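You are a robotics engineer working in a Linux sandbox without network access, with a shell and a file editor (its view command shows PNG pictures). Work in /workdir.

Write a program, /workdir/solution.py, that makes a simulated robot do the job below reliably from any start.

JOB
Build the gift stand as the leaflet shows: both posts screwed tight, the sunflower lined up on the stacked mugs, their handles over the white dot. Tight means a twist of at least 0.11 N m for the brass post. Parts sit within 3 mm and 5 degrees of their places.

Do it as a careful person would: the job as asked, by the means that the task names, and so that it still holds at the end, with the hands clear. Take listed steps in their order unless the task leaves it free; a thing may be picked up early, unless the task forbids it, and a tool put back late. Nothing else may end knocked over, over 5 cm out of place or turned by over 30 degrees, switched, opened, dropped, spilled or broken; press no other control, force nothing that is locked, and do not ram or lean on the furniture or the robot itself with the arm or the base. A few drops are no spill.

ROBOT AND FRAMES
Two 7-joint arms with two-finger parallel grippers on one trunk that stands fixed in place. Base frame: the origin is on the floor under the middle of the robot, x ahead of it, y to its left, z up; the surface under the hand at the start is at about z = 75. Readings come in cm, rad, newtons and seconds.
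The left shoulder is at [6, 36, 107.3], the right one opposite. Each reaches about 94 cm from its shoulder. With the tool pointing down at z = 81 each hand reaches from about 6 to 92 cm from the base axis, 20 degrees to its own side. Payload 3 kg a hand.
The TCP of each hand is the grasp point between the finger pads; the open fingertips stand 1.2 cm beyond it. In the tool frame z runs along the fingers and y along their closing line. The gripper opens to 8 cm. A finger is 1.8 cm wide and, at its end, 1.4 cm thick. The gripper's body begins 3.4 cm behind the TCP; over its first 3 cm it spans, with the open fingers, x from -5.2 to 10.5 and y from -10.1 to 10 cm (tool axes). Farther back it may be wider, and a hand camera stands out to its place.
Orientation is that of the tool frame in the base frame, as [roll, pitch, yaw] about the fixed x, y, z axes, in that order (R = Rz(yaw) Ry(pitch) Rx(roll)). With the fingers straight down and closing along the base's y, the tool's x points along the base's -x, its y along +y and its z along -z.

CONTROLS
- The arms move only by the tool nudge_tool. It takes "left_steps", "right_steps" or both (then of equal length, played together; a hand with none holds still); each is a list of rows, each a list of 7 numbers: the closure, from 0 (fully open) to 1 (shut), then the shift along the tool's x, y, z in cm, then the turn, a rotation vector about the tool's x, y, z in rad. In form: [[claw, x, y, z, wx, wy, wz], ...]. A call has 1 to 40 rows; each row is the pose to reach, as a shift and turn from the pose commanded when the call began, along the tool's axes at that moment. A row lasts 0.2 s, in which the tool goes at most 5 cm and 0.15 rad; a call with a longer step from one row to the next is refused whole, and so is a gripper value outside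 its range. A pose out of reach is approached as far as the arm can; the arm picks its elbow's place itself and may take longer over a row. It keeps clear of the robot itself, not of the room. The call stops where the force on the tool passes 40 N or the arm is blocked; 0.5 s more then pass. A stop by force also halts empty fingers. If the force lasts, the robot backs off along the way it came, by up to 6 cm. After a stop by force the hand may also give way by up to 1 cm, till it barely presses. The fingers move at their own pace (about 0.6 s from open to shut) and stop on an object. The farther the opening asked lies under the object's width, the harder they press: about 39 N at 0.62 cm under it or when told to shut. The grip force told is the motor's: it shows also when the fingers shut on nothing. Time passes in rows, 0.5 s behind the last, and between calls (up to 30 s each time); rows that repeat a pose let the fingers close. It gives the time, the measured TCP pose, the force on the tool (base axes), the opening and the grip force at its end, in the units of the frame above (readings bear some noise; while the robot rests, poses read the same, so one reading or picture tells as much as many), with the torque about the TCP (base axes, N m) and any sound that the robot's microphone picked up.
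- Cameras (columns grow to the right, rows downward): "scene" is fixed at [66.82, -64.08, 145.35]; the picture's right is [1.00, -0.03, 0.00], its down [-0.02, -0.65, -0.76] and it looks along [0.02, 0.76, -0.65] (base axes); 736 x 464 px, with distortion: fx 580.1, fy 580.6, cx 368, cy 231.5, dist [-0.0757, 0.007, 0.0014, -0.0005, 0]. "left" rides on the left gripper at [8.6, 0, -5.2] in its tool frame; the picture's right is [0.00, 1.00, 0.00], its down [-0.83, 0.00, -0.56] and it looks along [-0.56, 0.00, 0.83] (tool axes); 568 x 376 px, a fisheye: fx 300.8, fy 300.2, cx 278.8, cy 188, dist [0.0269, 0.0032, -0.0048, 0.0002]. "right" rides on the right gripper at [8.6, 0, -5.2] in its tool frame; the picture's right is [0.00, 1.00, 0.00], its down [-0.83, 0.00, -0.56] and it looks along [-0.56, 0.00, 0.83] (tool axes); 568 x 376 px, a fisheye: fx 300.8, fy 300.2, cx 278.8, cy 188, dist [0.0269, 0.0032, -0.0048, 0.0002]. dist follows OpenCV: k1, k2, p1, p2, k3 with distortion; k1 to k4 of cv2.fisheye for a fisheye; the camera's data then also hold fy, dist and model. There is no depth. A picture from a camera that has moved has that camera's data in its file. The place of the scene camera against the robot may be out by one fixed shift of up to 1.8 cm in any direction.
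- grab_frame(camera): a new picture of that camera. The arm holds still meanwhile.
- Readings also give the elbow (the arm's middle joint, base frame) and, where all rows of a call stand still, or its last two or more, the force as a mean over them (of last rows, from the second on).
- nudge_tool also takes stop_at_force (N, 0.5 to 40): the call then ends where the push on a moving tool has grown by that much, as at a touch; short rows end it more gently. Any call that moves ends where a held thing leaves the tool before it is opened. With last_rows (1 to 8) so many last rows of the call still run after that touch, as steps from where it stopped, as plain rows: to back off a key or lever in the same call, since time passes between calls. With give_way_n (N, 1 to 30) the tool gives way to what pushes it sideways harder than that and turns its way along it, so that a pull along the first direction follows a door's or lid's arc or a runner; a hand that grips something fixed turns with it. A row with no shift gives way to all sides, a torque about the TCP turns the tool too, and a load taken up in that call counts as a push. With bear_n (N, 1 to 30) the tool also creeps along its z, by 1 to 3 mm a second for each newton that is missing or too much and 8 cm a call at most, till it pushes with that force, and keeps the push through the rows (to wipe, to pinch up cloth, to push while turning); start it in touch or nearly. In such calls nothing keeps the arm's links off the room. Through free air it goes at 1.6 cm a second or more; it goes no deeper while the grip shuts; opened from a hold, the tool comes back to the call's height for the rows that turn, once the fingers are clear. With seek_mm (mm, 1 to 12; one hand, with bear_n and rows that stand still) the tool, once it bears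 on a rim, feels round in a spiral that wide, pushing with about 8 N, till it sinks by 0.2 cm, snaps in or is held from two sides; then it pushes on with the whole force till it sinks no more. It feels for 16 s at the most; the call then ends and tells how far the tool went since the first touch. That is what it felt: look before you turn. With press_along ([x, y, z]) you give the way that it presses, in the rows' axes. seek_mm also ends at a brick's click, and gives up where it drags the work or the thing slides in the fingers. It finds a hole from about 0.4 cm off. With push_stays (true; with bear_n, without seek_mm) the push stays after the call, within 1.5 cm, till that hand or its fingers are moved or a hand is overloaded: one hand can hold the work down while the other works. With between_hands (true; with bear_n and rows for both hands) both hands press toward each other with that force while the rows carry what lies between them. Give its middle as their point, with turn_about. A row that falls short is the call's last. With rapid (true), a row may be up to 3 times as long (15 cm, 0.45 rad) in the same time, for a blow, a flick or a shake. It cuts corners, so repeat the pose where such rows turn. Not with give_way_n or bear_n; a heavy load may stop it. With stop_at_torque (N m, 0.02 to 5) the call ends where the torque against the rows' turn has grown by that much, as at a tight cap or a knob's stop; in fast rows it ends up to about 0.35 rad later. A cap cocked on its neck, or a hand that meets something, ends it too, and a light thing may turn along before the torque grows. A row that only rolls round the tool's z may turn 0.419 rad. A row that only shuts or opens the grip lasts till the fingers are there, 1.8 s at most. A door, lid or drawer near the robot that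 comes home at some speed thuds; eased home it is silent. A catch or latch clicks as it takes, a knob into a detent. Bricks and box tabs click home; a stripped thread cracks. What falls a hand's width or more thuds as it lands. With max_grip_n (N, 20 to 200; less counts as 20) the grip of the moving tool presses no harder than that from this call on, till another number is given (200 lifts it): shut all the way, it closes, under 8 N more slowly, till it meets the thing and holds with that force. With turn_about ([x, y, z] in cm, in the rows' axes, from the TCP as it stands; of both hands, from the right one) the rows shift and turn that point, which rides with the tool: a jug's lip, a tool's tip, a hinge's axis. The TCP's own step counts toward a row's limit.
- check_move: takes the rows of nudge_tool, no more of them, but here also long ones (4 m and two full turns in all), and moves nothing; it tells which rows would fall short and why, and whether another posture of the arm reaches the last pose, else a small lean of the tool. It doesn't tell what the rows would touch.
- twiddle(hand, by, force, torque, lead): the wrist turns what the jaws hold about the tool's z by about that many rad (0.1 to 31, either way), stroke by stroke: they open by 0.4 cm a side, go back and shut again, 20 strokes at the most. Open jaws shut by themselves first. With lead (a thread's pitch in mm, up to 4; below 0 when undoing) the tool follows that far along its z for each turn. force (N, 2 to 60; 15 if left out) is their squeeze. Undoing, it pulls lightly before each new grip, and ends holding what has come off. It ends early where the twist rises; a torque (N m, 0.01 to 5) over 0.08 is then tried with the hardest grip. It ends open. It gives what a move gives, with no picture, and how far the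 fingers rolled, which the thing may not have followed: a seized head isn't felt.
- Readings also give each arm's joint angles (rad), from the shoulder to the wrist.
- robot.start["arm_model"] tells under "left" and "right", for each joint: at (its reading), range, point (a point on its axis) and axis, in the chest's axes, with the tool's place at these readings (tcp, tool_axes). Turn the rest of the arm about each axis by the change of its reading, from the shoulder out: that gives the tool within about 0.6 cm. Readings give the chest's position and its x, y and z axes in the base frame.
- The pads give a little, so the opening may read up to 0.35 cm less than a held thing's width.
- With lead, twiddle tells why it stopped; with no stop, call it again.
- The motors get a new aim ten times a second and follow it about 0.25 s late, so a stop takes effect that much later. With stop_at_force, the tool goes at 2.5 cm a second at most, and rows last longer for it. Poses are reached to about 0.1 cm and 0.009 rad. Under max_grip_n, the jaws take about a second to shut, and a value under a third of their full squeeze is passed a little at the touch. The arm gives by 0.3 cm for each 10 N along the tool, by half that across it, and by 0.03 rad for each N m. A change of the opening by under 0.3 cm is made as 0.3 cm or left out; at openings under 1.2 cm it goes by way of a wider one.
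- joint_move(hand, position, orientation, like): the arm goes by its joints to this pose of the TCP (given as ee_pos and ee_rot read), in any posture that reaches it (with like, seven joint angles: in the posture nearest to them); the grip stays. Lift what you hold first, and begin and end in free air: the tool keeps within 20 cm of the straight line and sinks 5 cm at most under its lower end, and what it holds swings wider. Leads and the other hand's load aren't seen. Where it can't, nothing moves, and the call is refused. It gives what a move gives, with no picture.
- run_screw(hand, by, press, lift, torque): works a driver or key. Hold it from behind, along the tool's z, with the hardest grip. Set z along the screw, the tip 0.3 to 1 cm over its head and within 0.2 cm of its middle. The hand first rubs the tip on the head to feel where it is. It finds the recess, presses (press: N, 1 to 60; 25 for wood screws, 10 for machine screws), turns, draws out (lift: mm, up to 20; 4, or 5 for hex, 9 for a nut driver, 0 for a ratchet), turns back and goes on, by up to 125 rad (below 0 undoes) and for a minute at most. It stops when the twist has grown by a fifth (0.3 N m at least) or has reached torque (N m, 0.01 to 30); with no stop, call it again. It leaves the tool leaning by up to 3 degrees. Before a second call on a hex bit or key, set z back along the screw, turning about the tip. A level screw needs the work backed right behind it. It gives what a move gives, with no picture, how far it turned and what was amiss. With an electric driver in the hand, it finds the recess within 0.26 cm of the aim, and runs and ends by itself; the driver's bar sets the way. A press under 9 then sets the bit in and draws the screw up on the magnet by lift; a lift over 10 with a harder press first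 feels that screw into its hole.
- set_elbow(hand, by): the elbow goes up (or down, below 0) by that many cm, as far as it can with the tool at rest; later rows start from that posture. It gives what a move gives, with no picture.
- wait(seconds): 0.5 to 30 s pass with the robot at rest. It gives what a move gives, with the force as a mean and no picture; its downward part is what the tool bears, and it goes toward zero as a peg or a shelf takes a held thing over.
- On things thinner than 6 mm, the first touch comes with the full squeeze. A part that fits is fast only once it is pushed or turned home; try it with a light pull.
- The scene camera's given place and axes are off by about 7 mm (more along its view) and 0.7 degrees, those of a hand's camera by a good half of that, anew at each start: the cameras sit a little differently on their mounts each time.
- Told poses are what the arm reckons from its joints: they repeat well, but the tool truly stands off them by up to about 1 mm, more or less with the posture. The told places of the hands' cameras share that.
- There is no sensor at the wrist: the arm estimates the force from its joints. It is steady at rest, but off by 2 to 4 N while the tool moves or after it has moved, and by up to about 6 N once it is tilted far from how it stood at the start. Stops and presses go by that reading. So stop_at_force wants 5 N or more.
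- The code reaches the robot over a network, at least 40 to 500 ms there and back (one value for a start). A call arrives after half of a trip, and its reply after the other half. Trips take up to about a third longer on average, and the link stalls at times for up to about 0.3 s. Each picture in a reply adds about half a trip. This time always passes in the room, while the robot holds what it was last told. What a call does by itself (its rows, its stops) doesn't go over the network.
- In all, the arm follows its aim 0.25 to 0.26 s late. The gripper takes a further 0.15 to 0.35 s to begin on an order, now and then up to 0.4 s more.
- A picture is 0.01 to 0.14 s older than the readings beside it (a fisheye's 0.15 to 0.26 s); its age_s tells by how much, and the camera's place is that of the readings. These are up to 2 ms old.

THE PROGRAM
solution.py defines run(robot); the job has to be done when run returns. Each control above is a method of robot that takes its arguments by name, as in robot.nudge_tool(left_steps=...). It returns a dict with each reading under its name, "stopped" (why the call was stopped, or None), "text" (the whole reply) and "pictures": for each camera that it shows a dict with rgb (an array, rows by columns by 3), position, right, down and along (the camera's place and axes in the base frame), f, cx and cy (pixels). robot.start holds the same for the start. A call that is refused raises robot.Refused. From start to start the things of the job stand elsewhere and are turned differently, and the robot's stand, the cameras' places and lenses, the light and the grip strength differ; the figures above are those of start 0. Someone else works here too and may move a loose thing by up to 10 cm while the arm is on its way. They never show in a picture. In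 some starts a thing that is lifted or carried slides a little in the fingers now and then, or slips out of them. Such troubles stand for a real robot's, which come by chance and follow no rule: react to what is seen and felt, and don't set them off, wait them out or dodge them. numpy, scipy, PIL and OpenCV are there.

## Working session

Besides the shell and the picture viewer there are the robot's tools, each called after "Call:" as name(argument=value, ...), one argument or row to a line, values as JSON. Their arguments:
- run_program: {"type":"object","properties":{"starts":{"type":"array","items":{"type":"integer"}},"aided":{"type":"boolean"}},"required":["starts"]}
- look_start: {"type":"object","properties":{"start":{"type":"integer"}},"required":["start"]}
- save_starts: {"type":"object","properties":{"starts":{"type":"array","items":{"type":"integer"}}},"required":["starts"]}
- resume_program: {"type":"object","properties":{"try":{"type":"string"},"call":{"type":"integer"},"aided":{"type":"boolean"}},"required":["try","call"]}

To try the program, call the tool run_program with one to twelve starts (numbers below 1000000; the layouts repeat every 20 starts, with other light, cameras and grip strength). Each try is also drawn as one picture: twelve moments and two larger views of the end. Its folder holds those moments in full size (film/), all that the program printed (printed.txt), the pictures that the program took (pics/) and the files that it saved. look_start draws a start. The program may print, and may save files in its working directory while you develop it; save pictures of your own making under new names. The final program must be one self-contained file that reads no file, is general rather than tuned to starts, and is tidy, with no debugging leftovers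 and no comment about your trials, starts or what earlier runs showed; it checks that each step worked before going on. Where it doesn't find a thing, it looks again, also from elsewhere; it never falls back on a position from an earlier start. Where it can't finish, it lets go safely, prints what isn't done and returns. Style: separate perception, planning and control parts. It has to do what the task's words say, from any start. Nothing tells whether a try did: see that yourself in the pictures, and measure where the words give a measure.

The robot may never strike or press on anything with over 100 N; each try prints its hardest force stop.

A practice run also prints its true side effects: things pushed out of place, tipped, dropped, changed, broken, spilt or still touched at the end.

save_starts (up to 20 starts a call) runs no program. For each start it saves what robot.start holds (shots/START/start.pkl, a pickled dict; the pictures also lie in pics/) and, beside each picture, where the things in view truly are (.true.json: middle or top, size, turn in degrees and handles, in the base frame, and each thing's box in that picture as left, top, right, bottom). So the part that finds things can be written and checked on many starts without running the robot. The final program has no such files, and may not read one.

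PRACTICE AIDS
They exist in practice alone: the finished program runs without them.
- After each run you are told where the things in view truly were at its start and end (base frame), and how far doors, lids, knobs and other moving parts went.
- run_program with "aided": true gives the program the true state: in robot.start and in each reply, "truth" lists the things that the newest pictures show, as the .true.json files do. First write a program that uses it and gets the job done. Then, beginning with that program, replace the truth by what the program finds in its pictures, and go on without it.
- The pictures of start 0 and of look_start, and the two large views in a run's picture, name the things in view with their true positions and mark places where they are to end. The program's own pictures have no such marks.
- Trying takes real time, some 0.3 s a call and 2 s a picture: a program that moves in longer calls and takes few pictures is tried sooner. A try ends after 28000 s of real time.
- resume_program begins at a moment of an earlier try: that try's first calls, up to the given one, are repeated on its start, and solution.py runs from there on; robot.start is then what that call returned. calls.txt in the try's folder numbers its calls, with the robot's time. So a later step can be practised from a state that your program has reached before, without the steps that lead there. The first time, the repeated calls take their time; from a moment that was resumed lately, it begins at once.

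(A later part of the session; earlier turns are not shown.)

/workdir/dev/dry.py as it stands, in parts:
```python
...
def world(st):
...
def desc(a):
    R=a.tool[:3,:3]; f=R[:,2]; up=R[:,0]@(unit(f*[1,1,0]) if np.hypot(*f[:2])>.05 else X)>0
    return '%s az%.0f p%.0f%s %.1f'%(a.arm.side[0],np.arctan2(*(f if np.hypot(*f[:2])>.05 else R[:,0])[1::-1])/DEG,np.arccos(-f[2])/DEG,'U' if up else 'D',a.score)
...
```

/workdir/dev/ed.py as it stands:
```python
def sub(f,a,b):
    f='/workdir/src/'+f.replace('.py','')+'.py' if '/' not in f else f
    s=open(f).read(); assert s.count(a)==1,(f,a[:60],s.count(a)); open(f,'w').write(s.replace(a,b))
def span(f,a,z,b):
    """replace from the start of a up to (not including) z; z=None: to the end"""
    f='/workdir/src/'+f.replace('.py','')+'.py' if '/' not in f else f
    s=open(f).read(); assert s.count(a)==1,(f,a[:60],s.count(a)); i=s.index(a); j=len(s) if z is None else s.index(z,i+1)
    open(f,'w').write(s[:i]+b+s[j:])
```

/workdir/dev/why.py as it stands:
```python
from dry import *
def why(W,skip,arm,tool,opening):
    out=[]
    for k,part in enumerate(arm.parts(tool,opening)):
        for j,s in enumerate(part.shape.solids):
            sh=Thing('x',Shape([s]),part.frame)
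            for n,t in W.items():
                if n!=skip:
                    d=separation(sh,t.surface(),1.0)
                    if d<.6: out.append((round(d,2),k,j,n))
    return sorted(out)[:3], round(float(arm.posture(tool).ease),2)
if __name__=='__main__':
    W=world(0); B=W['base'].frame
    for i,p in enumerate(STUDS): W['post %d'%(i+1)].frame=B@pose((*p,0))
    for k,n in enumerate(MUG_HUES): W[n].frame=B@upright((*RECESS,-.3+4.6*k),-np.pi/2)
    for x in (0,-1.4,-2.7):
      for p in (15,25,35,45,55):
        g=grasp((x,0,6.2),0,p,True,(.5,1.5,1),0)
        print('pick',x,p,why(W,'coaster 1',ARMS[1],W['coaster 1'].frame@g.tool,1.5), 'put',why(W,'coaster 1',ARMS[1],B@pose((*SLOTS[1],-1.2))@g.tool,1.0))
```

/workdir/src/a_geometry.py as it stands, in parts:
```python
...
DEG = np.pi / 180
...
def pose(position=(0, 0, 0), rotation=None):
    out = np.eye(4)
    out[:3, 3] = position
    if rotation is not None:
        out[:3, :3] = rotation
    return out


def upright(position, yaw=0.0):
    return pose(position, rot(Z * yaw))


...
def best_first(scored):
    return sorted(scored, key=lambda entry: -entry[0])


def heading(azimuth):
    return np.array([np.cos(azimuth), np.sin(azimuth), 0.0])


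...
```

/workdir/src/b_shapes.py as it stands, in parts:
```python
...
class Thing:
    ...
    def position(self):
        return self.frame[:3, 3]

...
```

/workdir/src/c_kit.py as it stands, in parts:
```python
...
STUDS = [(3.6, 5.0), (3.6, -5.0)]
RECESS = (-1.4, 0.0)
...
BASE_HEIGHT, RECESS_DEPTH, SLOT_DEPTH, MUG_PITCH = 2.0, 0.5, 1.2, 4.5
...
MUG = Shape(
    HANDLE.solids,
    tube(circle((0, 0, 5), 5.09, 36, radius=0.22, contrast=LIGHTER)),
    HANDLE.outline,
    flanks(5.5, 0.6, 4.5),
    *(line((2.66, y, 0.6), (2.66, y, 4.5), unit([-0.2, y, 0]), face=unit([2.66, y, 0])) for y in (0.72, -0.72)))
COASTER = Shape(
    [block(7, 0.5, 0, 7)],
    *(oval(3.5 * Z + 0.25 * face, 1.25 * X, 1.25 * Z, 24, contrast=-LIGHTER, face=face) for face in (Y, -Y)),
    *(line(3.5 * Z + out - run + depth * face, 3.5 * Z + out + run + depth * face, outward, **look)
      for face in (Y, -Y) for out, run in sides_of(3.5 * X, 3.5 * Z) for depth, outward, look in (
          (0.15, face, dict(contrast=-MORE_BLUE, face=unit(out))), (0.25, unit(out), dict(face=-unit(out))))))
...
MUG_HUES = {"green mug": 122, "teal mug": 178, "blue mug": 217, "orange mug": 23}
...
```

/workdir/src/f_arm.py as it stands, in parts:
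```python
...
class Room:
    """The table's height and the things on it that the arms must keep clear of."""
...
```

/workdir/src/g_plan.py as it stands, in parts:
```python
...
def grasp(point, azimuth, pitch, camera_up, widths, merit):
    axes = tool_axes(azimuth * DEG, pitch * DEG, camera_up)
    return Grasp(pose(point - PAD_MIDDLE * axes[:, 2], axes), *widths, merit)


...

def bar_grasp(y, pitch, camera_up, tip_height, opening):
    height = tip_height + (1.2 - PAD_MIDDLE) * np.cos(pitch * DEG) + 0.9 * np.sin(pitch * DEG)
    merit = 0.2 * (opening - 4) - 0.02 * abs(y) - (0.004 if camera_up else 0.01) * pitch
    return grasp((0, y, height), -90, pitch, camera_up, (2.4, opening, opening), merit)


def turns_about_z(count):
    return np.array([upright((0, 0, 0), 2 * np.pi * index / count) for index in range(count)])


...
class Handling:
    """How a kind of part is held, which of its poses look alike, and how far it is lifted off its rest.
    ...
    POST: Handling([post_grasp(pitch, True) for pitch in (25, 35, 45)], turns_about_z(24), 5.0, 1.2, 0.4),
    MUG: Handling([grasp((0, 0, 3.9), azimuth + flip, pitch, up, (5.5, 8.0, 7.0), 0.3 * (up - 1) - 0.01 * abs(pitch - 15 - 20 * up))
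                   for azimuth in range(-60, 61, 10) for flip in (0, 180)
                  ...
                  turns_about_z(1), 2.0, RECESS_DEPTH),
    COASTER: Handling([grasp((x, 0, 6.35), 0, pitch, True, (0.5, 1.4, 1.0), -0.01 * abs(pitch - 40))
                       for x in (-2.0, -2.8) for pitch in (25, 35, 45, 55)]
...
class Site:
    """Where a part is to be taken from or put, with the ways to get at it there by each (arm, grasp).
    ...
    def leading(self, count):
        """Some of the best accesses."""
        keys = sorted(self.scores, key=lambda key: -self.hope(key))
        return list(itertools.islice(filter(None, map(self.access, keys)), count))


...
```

```bash
cd /workdir && cat > /tmp/e.py <<'E'
from ed import *
span('g_plan','    MUG: Handling(','    COASTER: Handling(','''    MUG: Handling(list(mug_grasps()), turns_about_z(1), 2.0, RECESS_DEPTH),
''')
sub('g_plan','''def bar_grasp(''','''def mug_grasps():
    """Grasps across the body and, for a mug at the end of the reach, short ones and ones over the handle."""
    for side in (0, 180):
        for azimuth in range(side - 60, side + 61, 10):
            for pitch in (0, 15, 30, 42, 52):
                yield grasp((0, 0, 3.9), azimuth, pitch, True, (5.5, 8.0, 7.0), -0.01 * abs(pitch - 35))
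            for pitch in (10, 20, 30):
                yield grasp((0, 0, 3.9), azimuth, pitch, False, (5.5, 8.0, 7.0), -0.3 - 0.01 * abs(pitch - 15))
            for pitch in (45, 52, 60):
                yield grasp(4.1 * Z - 0.55 * heading(azimuth * DEG), azimuth, pitch, True, (5.5, 8.0, 7.0), -0.6)
        for azimuth, pitch in itertools.product((80, 90, 100), (45, 52, 60)):
            yield grasp((0.9, 0, 3.3), side + azimuth, pitch, True, (7.25, 8.0, 8.0), -0.7)


def bar_grasp(''')
E
./py /tmp/e.py; cat > /tmp/a.py <<'E'
from why import *
for st,at in ((6,None),(16,None),(16,(95.3,24)),(16,(92,20))):
  for posts in (0,1):
    W=world(st); B=W['base'].frame; m=W['blue mug']; p0=m.position.copy() if at is None else np.r_[at,75]
    if posts:
        for i,p in enumerate(STUDS): W['post %d'%(i+1)].frame=B@pose((*p,0))
        for k,n in enumerate(list(MUG_HUES)[:2]): W[n].frame=B@upright((*RECESS,-.5+4.5*k),-np.pi/2)
    R=Room(75,[t for k,t in W.items() if k!='blue mug']); out=[]
    for yaw in (87,0,30,60,75,105,120,150):
        a=best_first([(a.score,a) for a in Site(R,m.at(upright(p0,yaw*DEG)),True).leading(5)])
        out.append('%d:%s%s'%(yaw,desc(a[0][1])[2:],{0:'',-.6:'s',-.7:'h'}.get(a[0][1].grasp.merit,'')) if a else '%d:-'%yaw)
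    print(p0[:2],posts,' | '.join(out))
E
./py /tmp/a.py
```

```text
[93.24 15.75] 0 87:az-3 p45U 1.2h | 0:az-10 p42U 1.8 | 30:az-10 p42U 1.8 | 60:az-0 p42U 1.5 | 75:az-5 p45U 1.1h | 105:az5 p45U 1.1h | 120:az-10 p42U 1.8 | 150:az-10 p42U 1.8
[93.24 15.75] 1 87:az-43 p45U 0.5s | 0:az-40 p52U 0.9s | 30:- | 60:- | 75:- | 105:- | 120:az-40 p52U 0.6s | 150:az-40 p52U 0.5s
[94.47 19.45] 0 87:az-3 p45U 0.3h | 0:az-10 p42U 1.5 | 30:az-10 p42U 1.5 | 60:az-0 p45U 1.3s | 75:- | 105:az5 p45U 0.9h | 120:az-10 p42U 1.5 | 150:az-10 p42U 1.5
[94.47 19.45] 1 87:az-13 p45U 1.0h | 0:az-10 p42U 1.5 | 30:az-10 p42U 1.5 | 60:az-0 p45U 0.2s | 75:- | 105:az5 p45U -0.0h | 120:az-10 p42U 1.5 | 150:az-10 p42U 1.5
[95.3 24. ] 0 87:- | 0:az0 p45U 1.3s | 30:az-0 p45U 1.3s | 60:az-0 p45U 1.3s | 75:- | 105:az5 p45U 0.9h | 120:az-10 p45U 0.8s | 150:az0 p45U 1.3s
[95.3 24. ] 1 87:- | 0:az0 p45U 1.3s | 30:az-0 p45U 1.3s | 60:az-0 p45U 1.3s | 75:- | 105:az5 p45U 0.9h | 120:az-10 p45U 0.8s | 150:az0 p45U 1.3s
[92 20] 0 87:az-43 p42U 2.0 | 0:az10 p42U 2.2 | 30:az10 p42U 2.2 | 60:az10 p42U 2.2 | 75:az25 p42U 2.0 | 105:az-45 p42U 2.0 | 120:az-10 p30U 2.1 | 150:az10 p42U 2.2
[92 20] 1 87:az-43 p42U 2.0 | 0:az-10 p30U 2.1 | 30:az-10 p30U 2.1 | 60:az-0 p30U 1.9 | 75:az-25 p45U 1.3h | 105:az-45 p42U 2.0 | 120:az-10 p30U 2.1 | 150:az-10 p30U 2.1
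```

```bash
cd /workdir && wc -l src/*.py && cat src/a_geometry.py src/b_shapes.py src/c_kit.py src/c_robot.py
```

```text
  106 src/a_geometry.py
  208 src/b_shapes.py
   81 src/c_kit.py
   27 src/c_robot.py
  247 src/d_vision.py
  182 src/e_scene.py
  133 src/f_arm.py
  251 src/g_plan.py
  108 src/h_control.py
  234 src/i_job.py
 1577 total
"""Builds the gift stand: posts, stacked mugs, coasters, bar and spoons, in the leaflet's order.

Lengths are in cm and angles in rad. A pose is a 4 x 4 matrix in the robot's base frame.
"""
import itertools
from dataclasses import dataclass, field
from functools import lru_cache

import cv2
import numpy as np
from scipy.spatial.transform import Rotation

# ======================================================================================
# Geometry
# ======================================================================================

X, Y, Z = np.eye(3)
DEG = np.pi / 180
TOOL_DOWN = np.diag([-1.0, 1.0, -1.0])


def unit(v):
    v = np.asarray(v, float)
    return v / np.maximum(np.linalg.norm(v, axis=-1, keepdims=True), 1e-12)


def dot(a, b):
    return np.sum(a * b, axis=-1)


def wrap(angle, period=2 * np.pi):
    return (angle + period / 2) % period - period / 2


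def rot(rotvec):
    return cv2.Rodrigues(np.asarray(rotvec, float))[0]


def rotvec_of(matrix):
    return Rotation.from_matrix(matrix[:3, :3]).as_rotvec()


def pose(position=(0, 0, 0), rotation=None):
    out = np.eye(4)
    out[:3, 3] = position
    if rotation is not None:
        out[:3, :3] = rotation
    return out


def upright(position, yaw=0.0):
    return pose(position, rot(Z * yaw))


def inverse(frame):
    return pose(-frame[:3, :3].T @ frame[:3, 3], frame[:3, :3].T)


def apply(frame, points):
    return np.asarray(points, float) @ frame[:3, :3].T + frame[:3, 3]


def shifted(frame, shift):
    return pose(frame[:3, 3] + shift, frame[:3, :3])


def turned(frame, rotvec, centre):
    turn = rot(rotvec)
    return pose(centre + turn @ (frame[:3, 3] - centre), turn @ frame[:3, :3])


def yaw_of(frame):
    return np.arctan2(frame[1, 0] - frame[0, 1], frame[0, 0] + frame[1, 1])


def tilt_of(frame):
    return np.arccos(np.clip(frame[2, 2], -1, 1))


def gap(a, b):
    """Distance and angle between two poses."""
    return np.linalg.norm(a[:3, 3] - b[:3, 3]), np.linalg.norm(rotvec_of(inverse(a) @ b))


def between(start, end, share):
    step = inverse(start) @ end
    return start @ pose(share * step[:3, 3], rot(share * rotvec_of(step)))


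def swing(start, end):
    """The shortest rotation, as a rotation vector, that takes one direction to another."""
    axis = np.cross(start, end)
    return unit(axis) * np.arctan2(np.linalg.norm(axis), np.dot(start, end))


def best_first(scored):
    return sorted(scored, key=lambda entry: -entry[0])


def heading(azimuth):
    return np.array([np.cos(azimuth), np.sin(azimuth), 0.0])


def tool_axes(azimuth, pitch, camera_up=True):
    """Fingers closing level and pitched from straight down toward the azimuth."""
    return rot(Z * azimuth) @ rot(-Y * pitch) @ TOOL_DOWN @ rot(Z * np.pi * camera_up)


# ======================================================================================
# Shapes: solids for clearance and sight lines, outlines for finding things in pictures
# ======================================================================================

@dataclass
class Solid:
    """A box between two corners, or the cylinder along z that fits into that box."""
    low: tuple
    high: tuple
    round: bool = False

    def __post_init__(self):
        self.centre = (np.array(self.high) + self.low) / 2
        self.half = np.abs(np.array(self.high) - self.low) / 2

    def corners(self):
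        angles = np.arange(16) * np.pi / 8
        around = np.c_[np.cos(angles), np.sin(angles)] if self.round else itertools.product((-1, 1), repeat=2)
        return self.centre + self.half * [(*xy, z) for xy in around for z in (-1, 1)]

    def surface(self, spacing=0.6):
        """Points on the top and the sides."""
        ticks = [np.linspace(-h, h, int(2 * h / spacing) + 2) for h in self.half]
        points = np.stack(np.meshgrid(*ticks, indexing="ij"), -1).reshape(-1, 3)
        extent = np.abs(points[:, :2] / self.half[:2]).max(1)
        if self.round:
            points[:, :2] = unit(points[:, :2]) * (extent * self.half[0])[:, None]
        return points[(extent > 0.999) | (points[:, 2] > 0.999 * self.half[2])] + self.centre

    def hides(self, eye, points, slack):
        """Whether the solid lies on the sight line to each point, more than slack before it."""
        start, rays = eye - self.centre, points - eye
        rays = np.where(np.abs(rays) < 1e-9, 1e-9, rays)
        ends = np.sort([(-self.half - start) / rays, (self.half - start) / rays], axis=0)
        enter, leave = ends[0].max(1), ends[1].min(1)
        if self.round:
            square = (rays[:, :2] ** 2).sum(1)
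            middle = -rays[:, :2] @ start[:2] / square
            chord = middle ** 2 - (start[:2] @ start[:2] - self.half[0] ** 2) / square
            reach = np.sign(chord) * np.sqrt(np.abs(chord))
            enter, leave = np.maximum(enter, middle - reach), np.minimum(leave, middle + reach)
        length = np.linalg.norm(rays, axis=1)
        return (enter < leave) & (enter * length > 1.5) & (enter * length < length - slack)


def block(size_x, size_y, bottom, top, at=(0, 0)):
    return Solid((at[0] - size_x / 2, at[1] - size_y / 2, bottom),
                 (at[0] + size_x / 2, at[1] + size_y / 2, top))


def rod(diameter, bottom, top, at=(0, 0)):
    box = block(diameter, diameter, bottom, top, at)
    return Solid(box.low, box.high, round=True)


# An outline is a table with a row for each point of a contour. The contour runs along the tangent,
# at the radius from the centre, on the side that outward names (on the other one if flip is -1).
# The colour grows by about contrast from outside to inside; zero stands for any change.
# A row with a face shows only from the side to which that face points.
OUTLINE = np.dtype([("centre", float, 3), ("tangent", float, 3), ("outward", float, 3),
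                    ("contrast", float, 3), ("face", float, 3), ("radius", float), ("flip", float)])
ANY, LIGHTER, MORE_BLUE = np.zeros(3), unit([1, 1, 1]), np.array([0.0, 0.0, 1.0])


def contour(centre, tangent, outward, contrast=ANY, face=0, radius=0.0):
    rows = np.zeros(len(centre), OUTLINE)
    for name, value in zip(OUTLINE.names, (centre, unit(tangent), outward, contrast, face, radius, 1)):
        rows[name] = value
    return rows


def along(start, end, spacing):
    start, end = np.array(start, float), np.array(end, float)
    length = np.linalg.norm(end - start)
    steps = np.linspace(0.15, length - 0.15, max(2, round(length / spacing)))
    return start + steps[:, None] * unit(end - start)


def line(start, end, outward, spacing=0.4, **look):
    return contour(along(start, end, spacing), np.subtract(end, start), outward, **look)


def sides_of(a, b):
    return (a, b), (-a, b), (b, a), (-b, a)


def rectangle(centre, a, b, spacing=0.4, **look):
    """The edges of the rectangle that reaches by the vectors a and b from its centre."""
    return np.concatenate([line(centre + out - run, centre + out + run, unit(out), spacing, **look)
                           for out, run in sides_of(a, b)])


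def box_edges(box, spacing=0.8, **look):
    """The edges of a box's top, and those of its bottom where they show."""
    top, bottom = box.centre + box.half * Z, box.centre - box.half * Z
    a, b = box.half * X, box.half * Y
    return np.concatenate([rectangle(top, a, b, spacing, **look), *(
        line(bottom + out - run, bottom + out + run, unit(out) - Z, 2 * spacing, face=unit(out))
        for out, run in sides_of(a, b))])


def oval(centre, a, b, count, span=np.pi, **look):
    """An ellipse with the half axes a and b, or its arc within span of a."""
    angles = ((np.arange(count) + 0.5) / count * 2 - 1)[:, None] * span
    spokes = np.cos(angles) * a + np.sin(angles) * b
    return contour(centre + spokes, np.cos(angles) * b - np.sin(angles) * a, unit(spokes), **look)


def circle(centre, diameter, count, **look):
    return oval(centre, X * diameter / 2, Y * diameter / 2, count, **look)


def tube(rows):
    """The two sides of a round rod that runs along a contour."""
    rows = np.repeat(rows, 2)
    rows["flip"][::2], rows["outward"] = -1, 0
    return rows


def moved(rows, frame):
    rows = rows.copy()
    rows["centre"] = apply(frame, rows["centre"])
    for name in ("tangent", "outward", "face"):
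        rows[name] = rows[name] @ frame[:3, :3].T
    return rows


def flanks(diameter, bottom, top, spacing=0.4, **look):
    return tube(line(bottom * Z, top * Z, 0, spacing, radius=diameter / 2, **look))


class Shape:
    def __init__(self, solids, *outlines):
        self.solids = solids
        self.outline = np.concatenate(outlines or [np.zeros(0, OUTLINE)])
        self.surface = np.concatenate([solid.surface() for solid in solids])
        self.corners = np.concatenate([solid.corners() for solid in solids])
        self.centre, self.half = (self.corners.min(0) + self.corners.max(0)) / 2, np.ptp(self.corners, axis=0) / 2
        self.table = [np.float32([getattr(solid, name) for solid in solids]).T[..., None]
                      for name in ("centre", "half", "round")]
        self.radius = np.linalg.norm(self.surface - self.centre, axis=1).max()

    def distance(self, points):
        """How far each point lies outside the solids."""
        centres, halves, rounds = self.table
        x, y, z = np.abs(points.T.astype(np.float32)[:, None] - centres)
        x, y, z = np.where(rounds, np.hypot(x, y), x) - halves[0], np.where(rounds, -99, y) - halves[1], z - halves[2]
        outside = np.sqrt(np.maximum(x, 0) ** 2 + np.maximum(y, 0) ** 2 + np.maximum(z, 0) ** 2)
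        return (outside + np.minimum(np.maximum(np.maximum(x, y), z), 0)).min(0)


@dataclass(eq=False)
class Thing:
    """A named shape in a pose. With a carrier, such as a hand or the base, it rides along with that."""
    name: str
    shape: Shape
    local: np.ndarray
    carrier: object = None

    @property
    def frame(self):
        return self.carrier.frame @ self.local if self.carrier else self.local

    @frame.setter
    def frame(self, frame):
        self.local = inverse(self.carrier.frame) @ frame if self.carrier else frame

    def ride(self, carrier):
        frame, self.carrier = self.frame, carrier
        self.frame = frame

    @property
    def position(self):
        return self.frame[:3, 3]

    @property
    def centre(self):
        return apply(self.frame, self.shape.centre)

    def at(self, frame):
        return Thing(self.name, self.shape, frame)

    def surface(self):
        return apply(self.frame, self.shape.surface)

    def hides(self, eye, points, slack=0.25):
        back = inverse(self.frame)
        eye, points = apply(back, eye), apply(back, points)
        if np.all(np.linalg.norm(np.cross(unit(points - eye), self.shape.centre - eye), axis=1) > self.shape.radius):
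            return np.zeros(len(points), bool)
        return np.any([solid.hides(eye, points, slack) for solid in self.shape.solids], axis=0)


def surface_of(things):
    return np.concatenate([thing.surface() for thing in things] or [np.zeros((0, 3))])


def separation(thing, points, most=2.0):
    """How far a thing is from the nearest of some points, up to most; below 0 if one lies inside it."""
    corners = apply(thing.frame, thing.shape.corners)
    for axis in (2, 0, 1):
        values = points[:, axis]
        points = points[(values > corners[:, axis].min() - most) & (values < corners[:, axis].max() + most)]
    if not len(points):
        return most
    return min(most, float(thing.shape.distance(apply(inverse(thing.frame), points)).min()))


# ======================================================================================
# The kit: the shapes of its parts, each standing on z = 0 of its own frame
# ======================================================================================

STUDS = [(3.6, 5.0), (3.6, -5.0)]
RECESS = (-1.4, 0.0)
SLOTS = [(-1.6, y) for y in (7.6, -7.6, 10.6, -10.6)]
BASE_HEIGHT, RECESS_DEPTH, SLOT_DEPTH, MUG_PITCH = 2.0, 0.5, 1.2, 4.5
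BASE = Shape(
    [block(11.6, 26, -BASE_HEIGHT, 0), *(rod(0.55, 0, 1.2, stud) for stud in STUDS)],
    rectangle((0, 0, 0), 5.8 * X, 13 * Y, 0.8),
    circle((-1.4, -4.3, 0.04), 1.2, 24, contrast=LIGHTER),
    *(rectangle((*slot, 0), 3.56 * X, 0.3 * Y, contrast=-LIGHTER) for slot in SLOTS))

POST = Shape(
    [rod(1.55, 0, 3), rod(0.92, 3, 16.3), rod(2.1, 16.3, 19.1), rod(0.66, 19.1, 20.6)],
    flanks(1.55, 0, 2.9, 0.2, contrast=-MORE_BLUE),
    flanks(0.92, 3.3, 15.9, 0.6, contrast=-MORE_BLUE),
    flanks(2.1, 16.5, 19.1, 0.25, contrast=-MORE_BLUE),
    flanks(0.66, 19.1, 20.2, 0.25, contrast=-MORE_BLUE),
    circle((0, 0, 0), 1.55, 16, contrast=-MORE_BLUE),
    circle((0, 0, 19.1), 2.1, 20))

HANDLE = Shape(
    [rod(5.5, 0, 5), block(1.8, 0.6, 1.1, 4.5, (3.6, 0))],
    tube(oval((2.75, 0, 2.83), 1.52 * X, 1.4 * Z, 14, 1.25, radius=0.3)))
MUG = Shape(
    HANDLE.solids,
    tube(circle((0, 0, 5), 5.09, 36, radius=0.22, contrast=LIGHTER)),
    HANDLE.outline,
    flanks(5.5, 0.6, 4.5),
    *(line((2.66, y, 0.6), (2.66, y, 4.5), unit([-0.2, y, 0]), face=unit([2.66, y, 0])) for y in (0.72, -0.72)))

COASTER = Shape(
    [block(7, 0.5, 0, 7)],
    *(oval(3.5 * Z + 0.25 * face, 1.25 * X, 1.25 * Z, 24, contrast=-LIGHTER, face=face) for face in (Y, -Y)),
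    *(line(3.5 * Z + out - run + depth * face, 3.5 * Z + out + run + depth * face, outward, **look)
      for face in (Y, -Y) for out, run in sides_of(3.5 * X, 3.5 * Z) for depth, outward, look in (
          (0.15, face, dict(contrast=-MORE_BLUE, face=unit(out))), (0.25, unit(out), dict(face=-unit(out))))))

SPOON = Shape(
    [rod(0.5, 0, 7.3), rod(1.25, 7.3, 7.7), block(1.7, 0.3, 7.7, 9.6), block(1.1, 0.2, 9.6, 10.4)],
    flanks(0.53, 0.2, 7.2),
    circle((0, 0, 7.55), 0.87, 20, radius=0.18, contrast=MORE_BLUE),
    oval((0, 0, 8.9), 1.5 * Z, 0.86 * X, 24, 2.6, radius=0.1))

PIN_HOLES, SPOON_HOLES = (5.0, -5.0), (8.0, -8.0, 10.7, -10.7)
BAR = Shape(
    [block(2.4, 24.4, 0, 1.2)],
    box_edges(block(2.4, 24.4, 0, 1.2), contrast=LIGHTER),
    *(circle((0, y, 1.2), 0.75, 12, contrast=-LIGHTER) for y in PIN_HOLES + SPOON_HOLES))


def boxes(*solids):
    return Shape(solids, *(box_edges(solid) for solid in solids))


BAR_REST = boxes(block(5, 1, 0, 1.2, (0, 6)), block(5, 1, 0, 1.2, (0, -6)), block(1, 11, 0, 0.4, (2, 0)))
POST_RACK = boxes(block(11.6, 5, 0, 4))
SPOON_RACK = boxes(block(13, 3, 0, 4.5))
COASTER_RACK = boxes(block(9, 13.2, 0, 1.6))
LEAFLET = Shape([block(0.4, 42, 0, 29.7, (0.2, 0))], rectangle(14.85 * Z, 21 * Y, 14.85 * Z, 1.5, contrast=LIGHTER))
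LEAFLET_LEAN = 25 * DEG

# Each rack with the name and the shape of what it holds, and the places of those parts in it.
RACKS = {
    "post rack": (POST_RACK, "post", POST, [(x, 0, 0.4) for x in (-3.4, 3.4)]),
    "spoon rack": (SPOON_RACK, "spoon", SPOON, [(x, 0, 0.4) for x in (-4.95, -1.65, 1.65, 4.95)]),
    "coaster rack": (COASTER_RACK, "coaster", COASTER, [(0, y, 0.4) for y in (-4.95, -1.65, 1.65, 4.95)])}
MUG_HUES = {"green mug": 122, "teal mug": 178, "blue mug": 217, "orange mug": 23}

# The leaflet's steps: parts that are alike, and their places in the base's frame.
STEPS = [
    (["post 1", "post 2"], [pose((*stud, 0)) for stud in STUDS]),
    *(([name], [upright((*RECESS, level * MUG_PITCH - RECESS_DEPTH), -np.pi / 2)])
      for level, name in enumerate(MUG_HUES)),
    ([f"coaster {n}" for n in (1, 2, 3, 4)], [pose((*slot, -SLOT_DEPTH)) for slot in SLOTS]),
    (["bar"], [pose((3.6, 0, 19.1))]),
    ([f"spoon {n}" for n in (1, 2, 3, 4)], [pose((3.6, y, 13.0)) for y in SPOON_HOLES])]


# ======================================================================================
# The robot's shape
# ======================================================================================

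FULL_OPENING = 8.0
CAMERA = pose((8.64, 0, -5.22), rot(-Y * 34.2 * DEG) @ rot(Z * np.pi / 2))
FINGER = [(1.45, -0.5, 1.2), (1.75, -1.1, -0.5), (2.1, -1.8, -1.1), (2.5, -3.5, -1.8)]
HAND_BODY = [Solid((-1.7, -10.2, -5), (1.7, 10.2, -3.4)), Solid((-2.5, -10.2, -7.5), (2.5, 10.2, -5)),
             Solid((-3.1, -10.3, -12.6), (3.1, 10.3, -7.5)), Solid((-5.3, -1.7, -9.4), (-2, 1.7, -4.7)),
             Solid((7.4, -1.3, -8.4), (11, 1.3, -5)), Solid((3, -0.6, -10), (8, 0.6, -7)), rod(9, -25, -12.6)]

# The edges of the open fingers' pads, as the hand's own camera sees them.
PADS = Shape(
    [block(0.1, 0.1, -20, -19)],
    *(edge for side in (4.9, -4.9) for edge in (
        line((0.875, side, -0.5), (0.875, side, 0.91), side * Y, 0.17, contrast=-LIGHTER),
        line((0.875, side, -0.5), (-0.875, side, -0.5), side * Y, 0.2, contrast=-LIGHTER),
        line((0.875, 0.84 * side, 0.91), (0.875, side, 0.91), X + Z, 0.15),
        line((-1.04, 0.84 * side, -0.5), (-1.04, side, -0.5), -X - Z, 0.2))))


@lru_cache
def hand_shape(opening):
    return Shape([Solid((-0.9, side * opening / 2, back), (0.9, side * (opening / 2 + thickness), front))
                  for side in (1, -1) for thickness, back, front in FINGER] + HAND_BODY)
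```

```bash
cd /workdir && cat src/d_vision.py
```

```text
# ======================================================================================
# Perception: cameras, and fitting outlines to the edges in their pictures
# ======================================================================================

@dataclass(eq=False)
class Offset:
    """A small correction to a camera's told pose, in the camera's own axes."""
    frame: np.ndarray = field(default_factory=pose)


class View:
    """A picture, with the camera that took it and the things that may hide others in it.

    A hand's camera is placed by the pose of its tool, which is steadier than the place told with the picture.
    """

    def __init__(self, picture, tool, mount, arms, things):
        self.picture, self.tool = picture, tool
        self.lens = [picture[key] for key in ("model", "f", "fy", "cx", "cy", "dist")]
        axes = Rotation.from_matrix(np.transpose([picture["right"], picture["down"], picture["along"]]))
        self.told = pose(picture["position"], axes.as_matrix()) if tool is None else tool @ CAMERA
        self.mount, self.offset, self.arms, self.things, self.grains = mount, Offset(), arms, things, {}
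        self.image = cv2.GaussianBlur(np.asarray(picture["rgb"], np.float32) / 255, (0, 0), 0.6)

    @property
    def frame(self):
        return self.told @ self.mount.frame @ self.offset.frame

    @property
    def eye(self):
        return self.frame[:3, 3]

    def project(self, points):
        model, fx, fy, cx, cy, k = self.lens
        x, y, z = np.moveaxis(apply(inverse(self.frame), points), -1, 0)
        if model == "fisheye":
            radius = np.hypot(x, y) + 1e-9
            angle = np.minimum(np.arctan2(radius, z), 1.5)
            scale = angle * np.polyval([*k[3::-1], 1], angle ** 2) / radius
            u, v = x * scale, y * scale
        else:
            x, y = (np.clip(side / np.maximum(z, 1e-3), -1.5, 1.5) for side in (x, y))
            square = x * x + y * y
            scale = np.polyval([k[4], k[1], k[0], 1], square)
            u = x * scale + 2 * k[2] * x * y + k[3] * (square + 2 * x * x)
            v = y * scale + 2 * k[3] * x * y + k[2] * (square + 2 * y * y)
        return np.stack([fx * u + cx, fy * v + cy], -1)

    def inside(self, pixels, margin=3):
        size = np.array(self.image.shape[1::-1])
        return np.all((pixels > margin) & (pixels < size - 1 - margin), axis=-1)

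    def sees(self, points, name=None):
        seen = self.inside(self.project(points))
        for thing in (*self.arms, *self.things.values()):
            if thing.name != name and seen.any():
                seen &= ~thing.hides(self.eye, points)
        return seen

    def sample(self, pixels, image=None):
        return cv2.remap(self.image if image is None else image, pixels.astype(np.float32), None,
                         cv2.INTER_LINEAR, borderMode=cv2.BORDER_REPLICATE)


@dataclass
class Trace:
    """The visible contour points of a thing in a view."""
    points: np.ndarray
    pixels: np.ndarray
    normals: np.ndarray
    contrast: np.ndarray
    rows: np.ndarray


def trace(view, thing):
    rows = moved(thing.shape.outline, thing.frame)
    sight, tangents = unit(rows["centre"] - view.eye), rows["tangent"]
    across = np.cross(tangents, sight)
    facing = np.sum(unit(across) * rows["outward"], 1)
    sides = unit(across) * (np.where(facing < 0, -1, 1) * rows["flip"])[:, None]
    points = rows["centre"] + sides * rows["radius"][:, None]
    seen = (np.linalg.norm(across, axis=1) > 0.08) & view.sees(points + 0.08 * sides, thing.name)
    seen &= ~thing.hides(view.eye, points + 0.05 * sides)
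    seen &= (np.abs(facing) > 0.15) | ~rows["outward"].any(1)
    seen &= (np.sum(rows["face"] * sight, 1) < -0.15) | ~rows["face"].any(1)
    points, tangents, sides = points[seen], tangents[seen], sides[seen]
    pixels = view.project(points)
    normals = unit(view.project(points + 0.01 * tangents) - pixels) @ [[0, 1], [-1, 0]]
    normals *= np.sign(np.sum(normals * (view.project(points + 0.01 * sides) - pixels), 1))[:, None]
    return Trace(points, pixels, normals, rows["contrast"][seen], np.flatnonzero(seen))


def strength(change, contrast):
    """How well a change of colour per pixel, from outside to inside, suits the contrast."""
    return np.where(contrast.any(-1), np.sum(change * contrast, -1), np.linalg.norm(change, axis=-1))


def nearest_edges(view, traced, reach):
    """For each contour point: how many pixels outward its edge lies, and how clear that is (0 to 1)."""
    steps = np.arange(-reach - 1.0, reach + 1.01, 0.5)
    colours = view.sample(traced.pixels[:, None] + steps[:, None] * traced.normals[:, None])
    slope = strength(colours[:, :-2] - colours[:, 2:], traced.contrast[:, None])
    before, here, after = slope[:, :-2], slope[:, 1:-1], slope[:, 2:]
    peaks = (here >= before) & (here > after) & (here > FAINTEST_EDGE)
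    best = np.argmax(peaks * here * np.exp(-(steps[2:-2] / reach) ** 2), axis=1)
    before, here, after, found = (a[np.arange(len(best)), best] for a in (before, here, after, peaks))
    shift = 0.25 * (after - before) / np.maximum(2 * here - before - after, 1e-6)
    return (steps[2:-2][best] + shift) * found, found * np.minimum(here / CLEAR_EDGE, 1)


FAINTEST_EDGE, CLEAR_EDGE = 0.012, 0.04
EDGE_NOISE = 1.0


def twist(values):
    return pose(values[:3], rot(values[3:]))


def leverage(pull, points, frame):
    """How the points' image distances change as they move with a frame, in that frame's axes."""
    turn = frame[:3, :3]
    return np.hstack([pull @ turn, np.cross(points - frame[:3, 3], pull) @ turn])


def fit(pairs, freedoms, reaches=(4, 3, 2, 2, 2)):
    """Moves things and camera offsets until the outlines of the (view, thing) pairs meet their edges.

    freedoms gives, for each thing or offset that may move, the twists by which it is uncertain.
    """
    starts = {item: item.frame.copy() for item in freedoms}
    slots = {item: slice(6 * i, 6 * i + 6) for i, item in enumerate(freedoms)}
    values = np.zeros(6 * len(freedoms))
    for reach in reaches:
        normal, drift = np.eye(len(values)), -values
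        for view, thing in pairs:
            traced = trace(view, thing)
            if not len(traced.points):
                continue
            misses, clarity = nearest_edges(view, traced, reach)
            shifts = view.project(traced.points[:, None] + 0.01 * np.eye(3)) - traced.pixels[:, None]
            pull = np.einsum("ijk,ik->ij", shifts, traced.normals) / 0.01
            rows = np.zeros((len(pull), len(values)))
            for item, sign in ((thing, 1), (thing.carrier, 1), (view.mount, -1), (view.offset, -1)):
                if item in slots:
                    frame = item.frame if sign > 0 else view.frame
                    rows[:, slots[item]] = sign * leverage(pull, traced.points, frame) @ freedoms[item]
            weights = clarity / (1 + (misses / (0.15 * reach ** 1.7)) ** 2) / EDGE_NOISE ** 2
            normal += rows.T @ (rows * weights[:, None])
            drift += rows.T @ (weights * misses)
        values += np.linalg.solve(normal, drift)
        for item, start in starts.items():
            item.frame = start @ twist(freedoms[item] @ values[slots[item]])


def freedom(shifts, turns, about=None):
    """Uncertainties along and about the axes of a pose, which is given in the item's own frame."""
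    about = pose() if about is None else about
    axes = about[:3, :3]
    return np.block([[axes * shifts, np.cross(about[:3, 3], axes.T).T * turns], [0 * axes, axes * turns]])


def on_level(frame, shift=0.5, turn=0.1, tilt=0.0):
    """The freedom of a thing that rests on a level surface."""
    return freedom((shift, shift, 0.01), (tilt, tilt, turn), pose(rotation=frame[:3, :3].T))


def hits(views, thing, reach=2):
    """For each visible point of a thing's outline: how surely it lies on an edge."""
    found = [np.zeros(0)]
    for view in views:
        traced = trace(view, thing)
        if len(traced.points):
            misses, clarity = nearest_edges(view, traced, reach)
            found.append(clarity * (np.abs(misses) < 0.45 * reach))
    return np.concatenate(found)


def support(views, thing):
    """The share of a thing's visible outline that lies on an edge."""
    found = hits(views, thing)
    return found.sum() / max(len(found), 20)


def grain(view, blur):
    """The picture without the lens's distortion: which way its edges run (as doubled angles), and its extent."""
    if blur not in view.grains:
        across, down = np.meshgrid(*(np.arange(-half, half + 1) / view.lens[1] for half in FLAT_HALF))
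        pixels = view.project(apply(view.frame, np.stack([across, down, np.ones_like(down)], -1)))
        flat = view.sample(pixels)
        gx, gy = (cv2.Sobel(flat, -1, *order) / 8 for order in ((1, 0), (0, 1)))
        doubled = np.stack([np.sum(gy * gy - gx * gx, -1), np.sum(-2 * gx * gy, -1)], -1)
        doubled /= np.linalg.norm(doubled, axis=-1, keepdims=True) + (CLEAR_EDGE / 2) ** 2
        inside = view.inside(pixels)[..., None].astype(np.float32)
        doubled = np.tanh(cv2.GaussianBlur(doubled * inside, (0, 0), blur) * (1 + 0.3 * blur))
        view.grains[blur] = np.dstack([doubled, inside])
    return view.grains[blur]


FLAT_HALF = (470, 300)


def agreement(views, shape, frames, shifts, step):
    """For each frame moved by each shift: how well the pictures' edges run along the shape's outline."""
    outline = shape.outline[::(len(shape.outline) // (40 if len(shifts) > 1000 else 100)) | 1]
    scores, witnesses = np.zeros((2, len(frames), len(shifts)))
    for view in views:
        focal, back = np.float32(view.lens[1]), inverse(view.frame)
        range_ = np.linalg.norm(frames[0][:3, 3] + shifts.mean(0) - view.eye)
        edges = grain(view, max(1, round(0.6 * step * float(focal) / range_)))
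        moves = (shifts @ back[:3, :3].T).T.astype(np.float32)[:, :, None]
        for score, witness, frame in zip(scores, witnesses, frames):
            rows = moved(outline, back @ frame)
            centre, tangent, face = (rows[name].T.astype(np.float32) for name in ("centre", "tangent", "face"))
            x, y, z = moves + centre[:, None]
            dx, dy = tangent[0] * z - x * tangent[2], tangent[1] * z - y * tangent[2]
            length = np.hypot(dx, dy) + 1e-6
            dx, dy, scale = dx / length, dy / length, focal / np.maximum(z, 0.1)
            side = (rows["radius"] * rows["flip"]).astype(np.float32)
            found = cv2.remap(edges, (x - side * dy) * scale + FLAT_HALF[0], (y + side * dx) * scale + FLAT_HALF[1],
                              cv2.INTER_LINEAR)
            shown = x * face[0] + y * face[1] + z * face[2] <= 0
            score += np.mean(shown * (found[..., 0] * (dx * dx - dy * dy) + found[..., 1] * 2 * dx * dy), 1)
            witness += found[..., 2].mean(1)
    return scores / np.sqrt(witnesses + 0.5)


def lattice(reach, step, a=X, b=Y):
    """Shifts along two directions, as far as the reach (one number, or one for each direction)."""
    u, v = np.meshgrid(*(np.arange(-(far // step), far // step + 1) * step for far in np.broadcast_to(reach, 2)))
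    return u.reshape(-1, 1) * a + v.reshape(-1, 1) * b


def spins(frame, span, step, axis=Z, centre=None):
    centre = frame[:3, 3] if centre is None else centre
    return [turned(frame, axis * angle, centre) for angle in np.arange(-(span // step), span // step + 1) * step]


def guesses(views, shape, frames, shifts, step):
    """Yields poses that lie apart, as (agreement, pose), the best agreeing first."""
    scores = agreement(views, shape, frames, shifts, step)
    best = scores.max(0)
    while best.max() > -np.inf:
        index = np.argmax(best)
        yield best[index], shifted(frames[np.argmax(scores[:, index])], shifts[index])
        best[np.linalg.norm(shifts - shifts[index], axis=1) < 1.6 * step] = -np.inf
```

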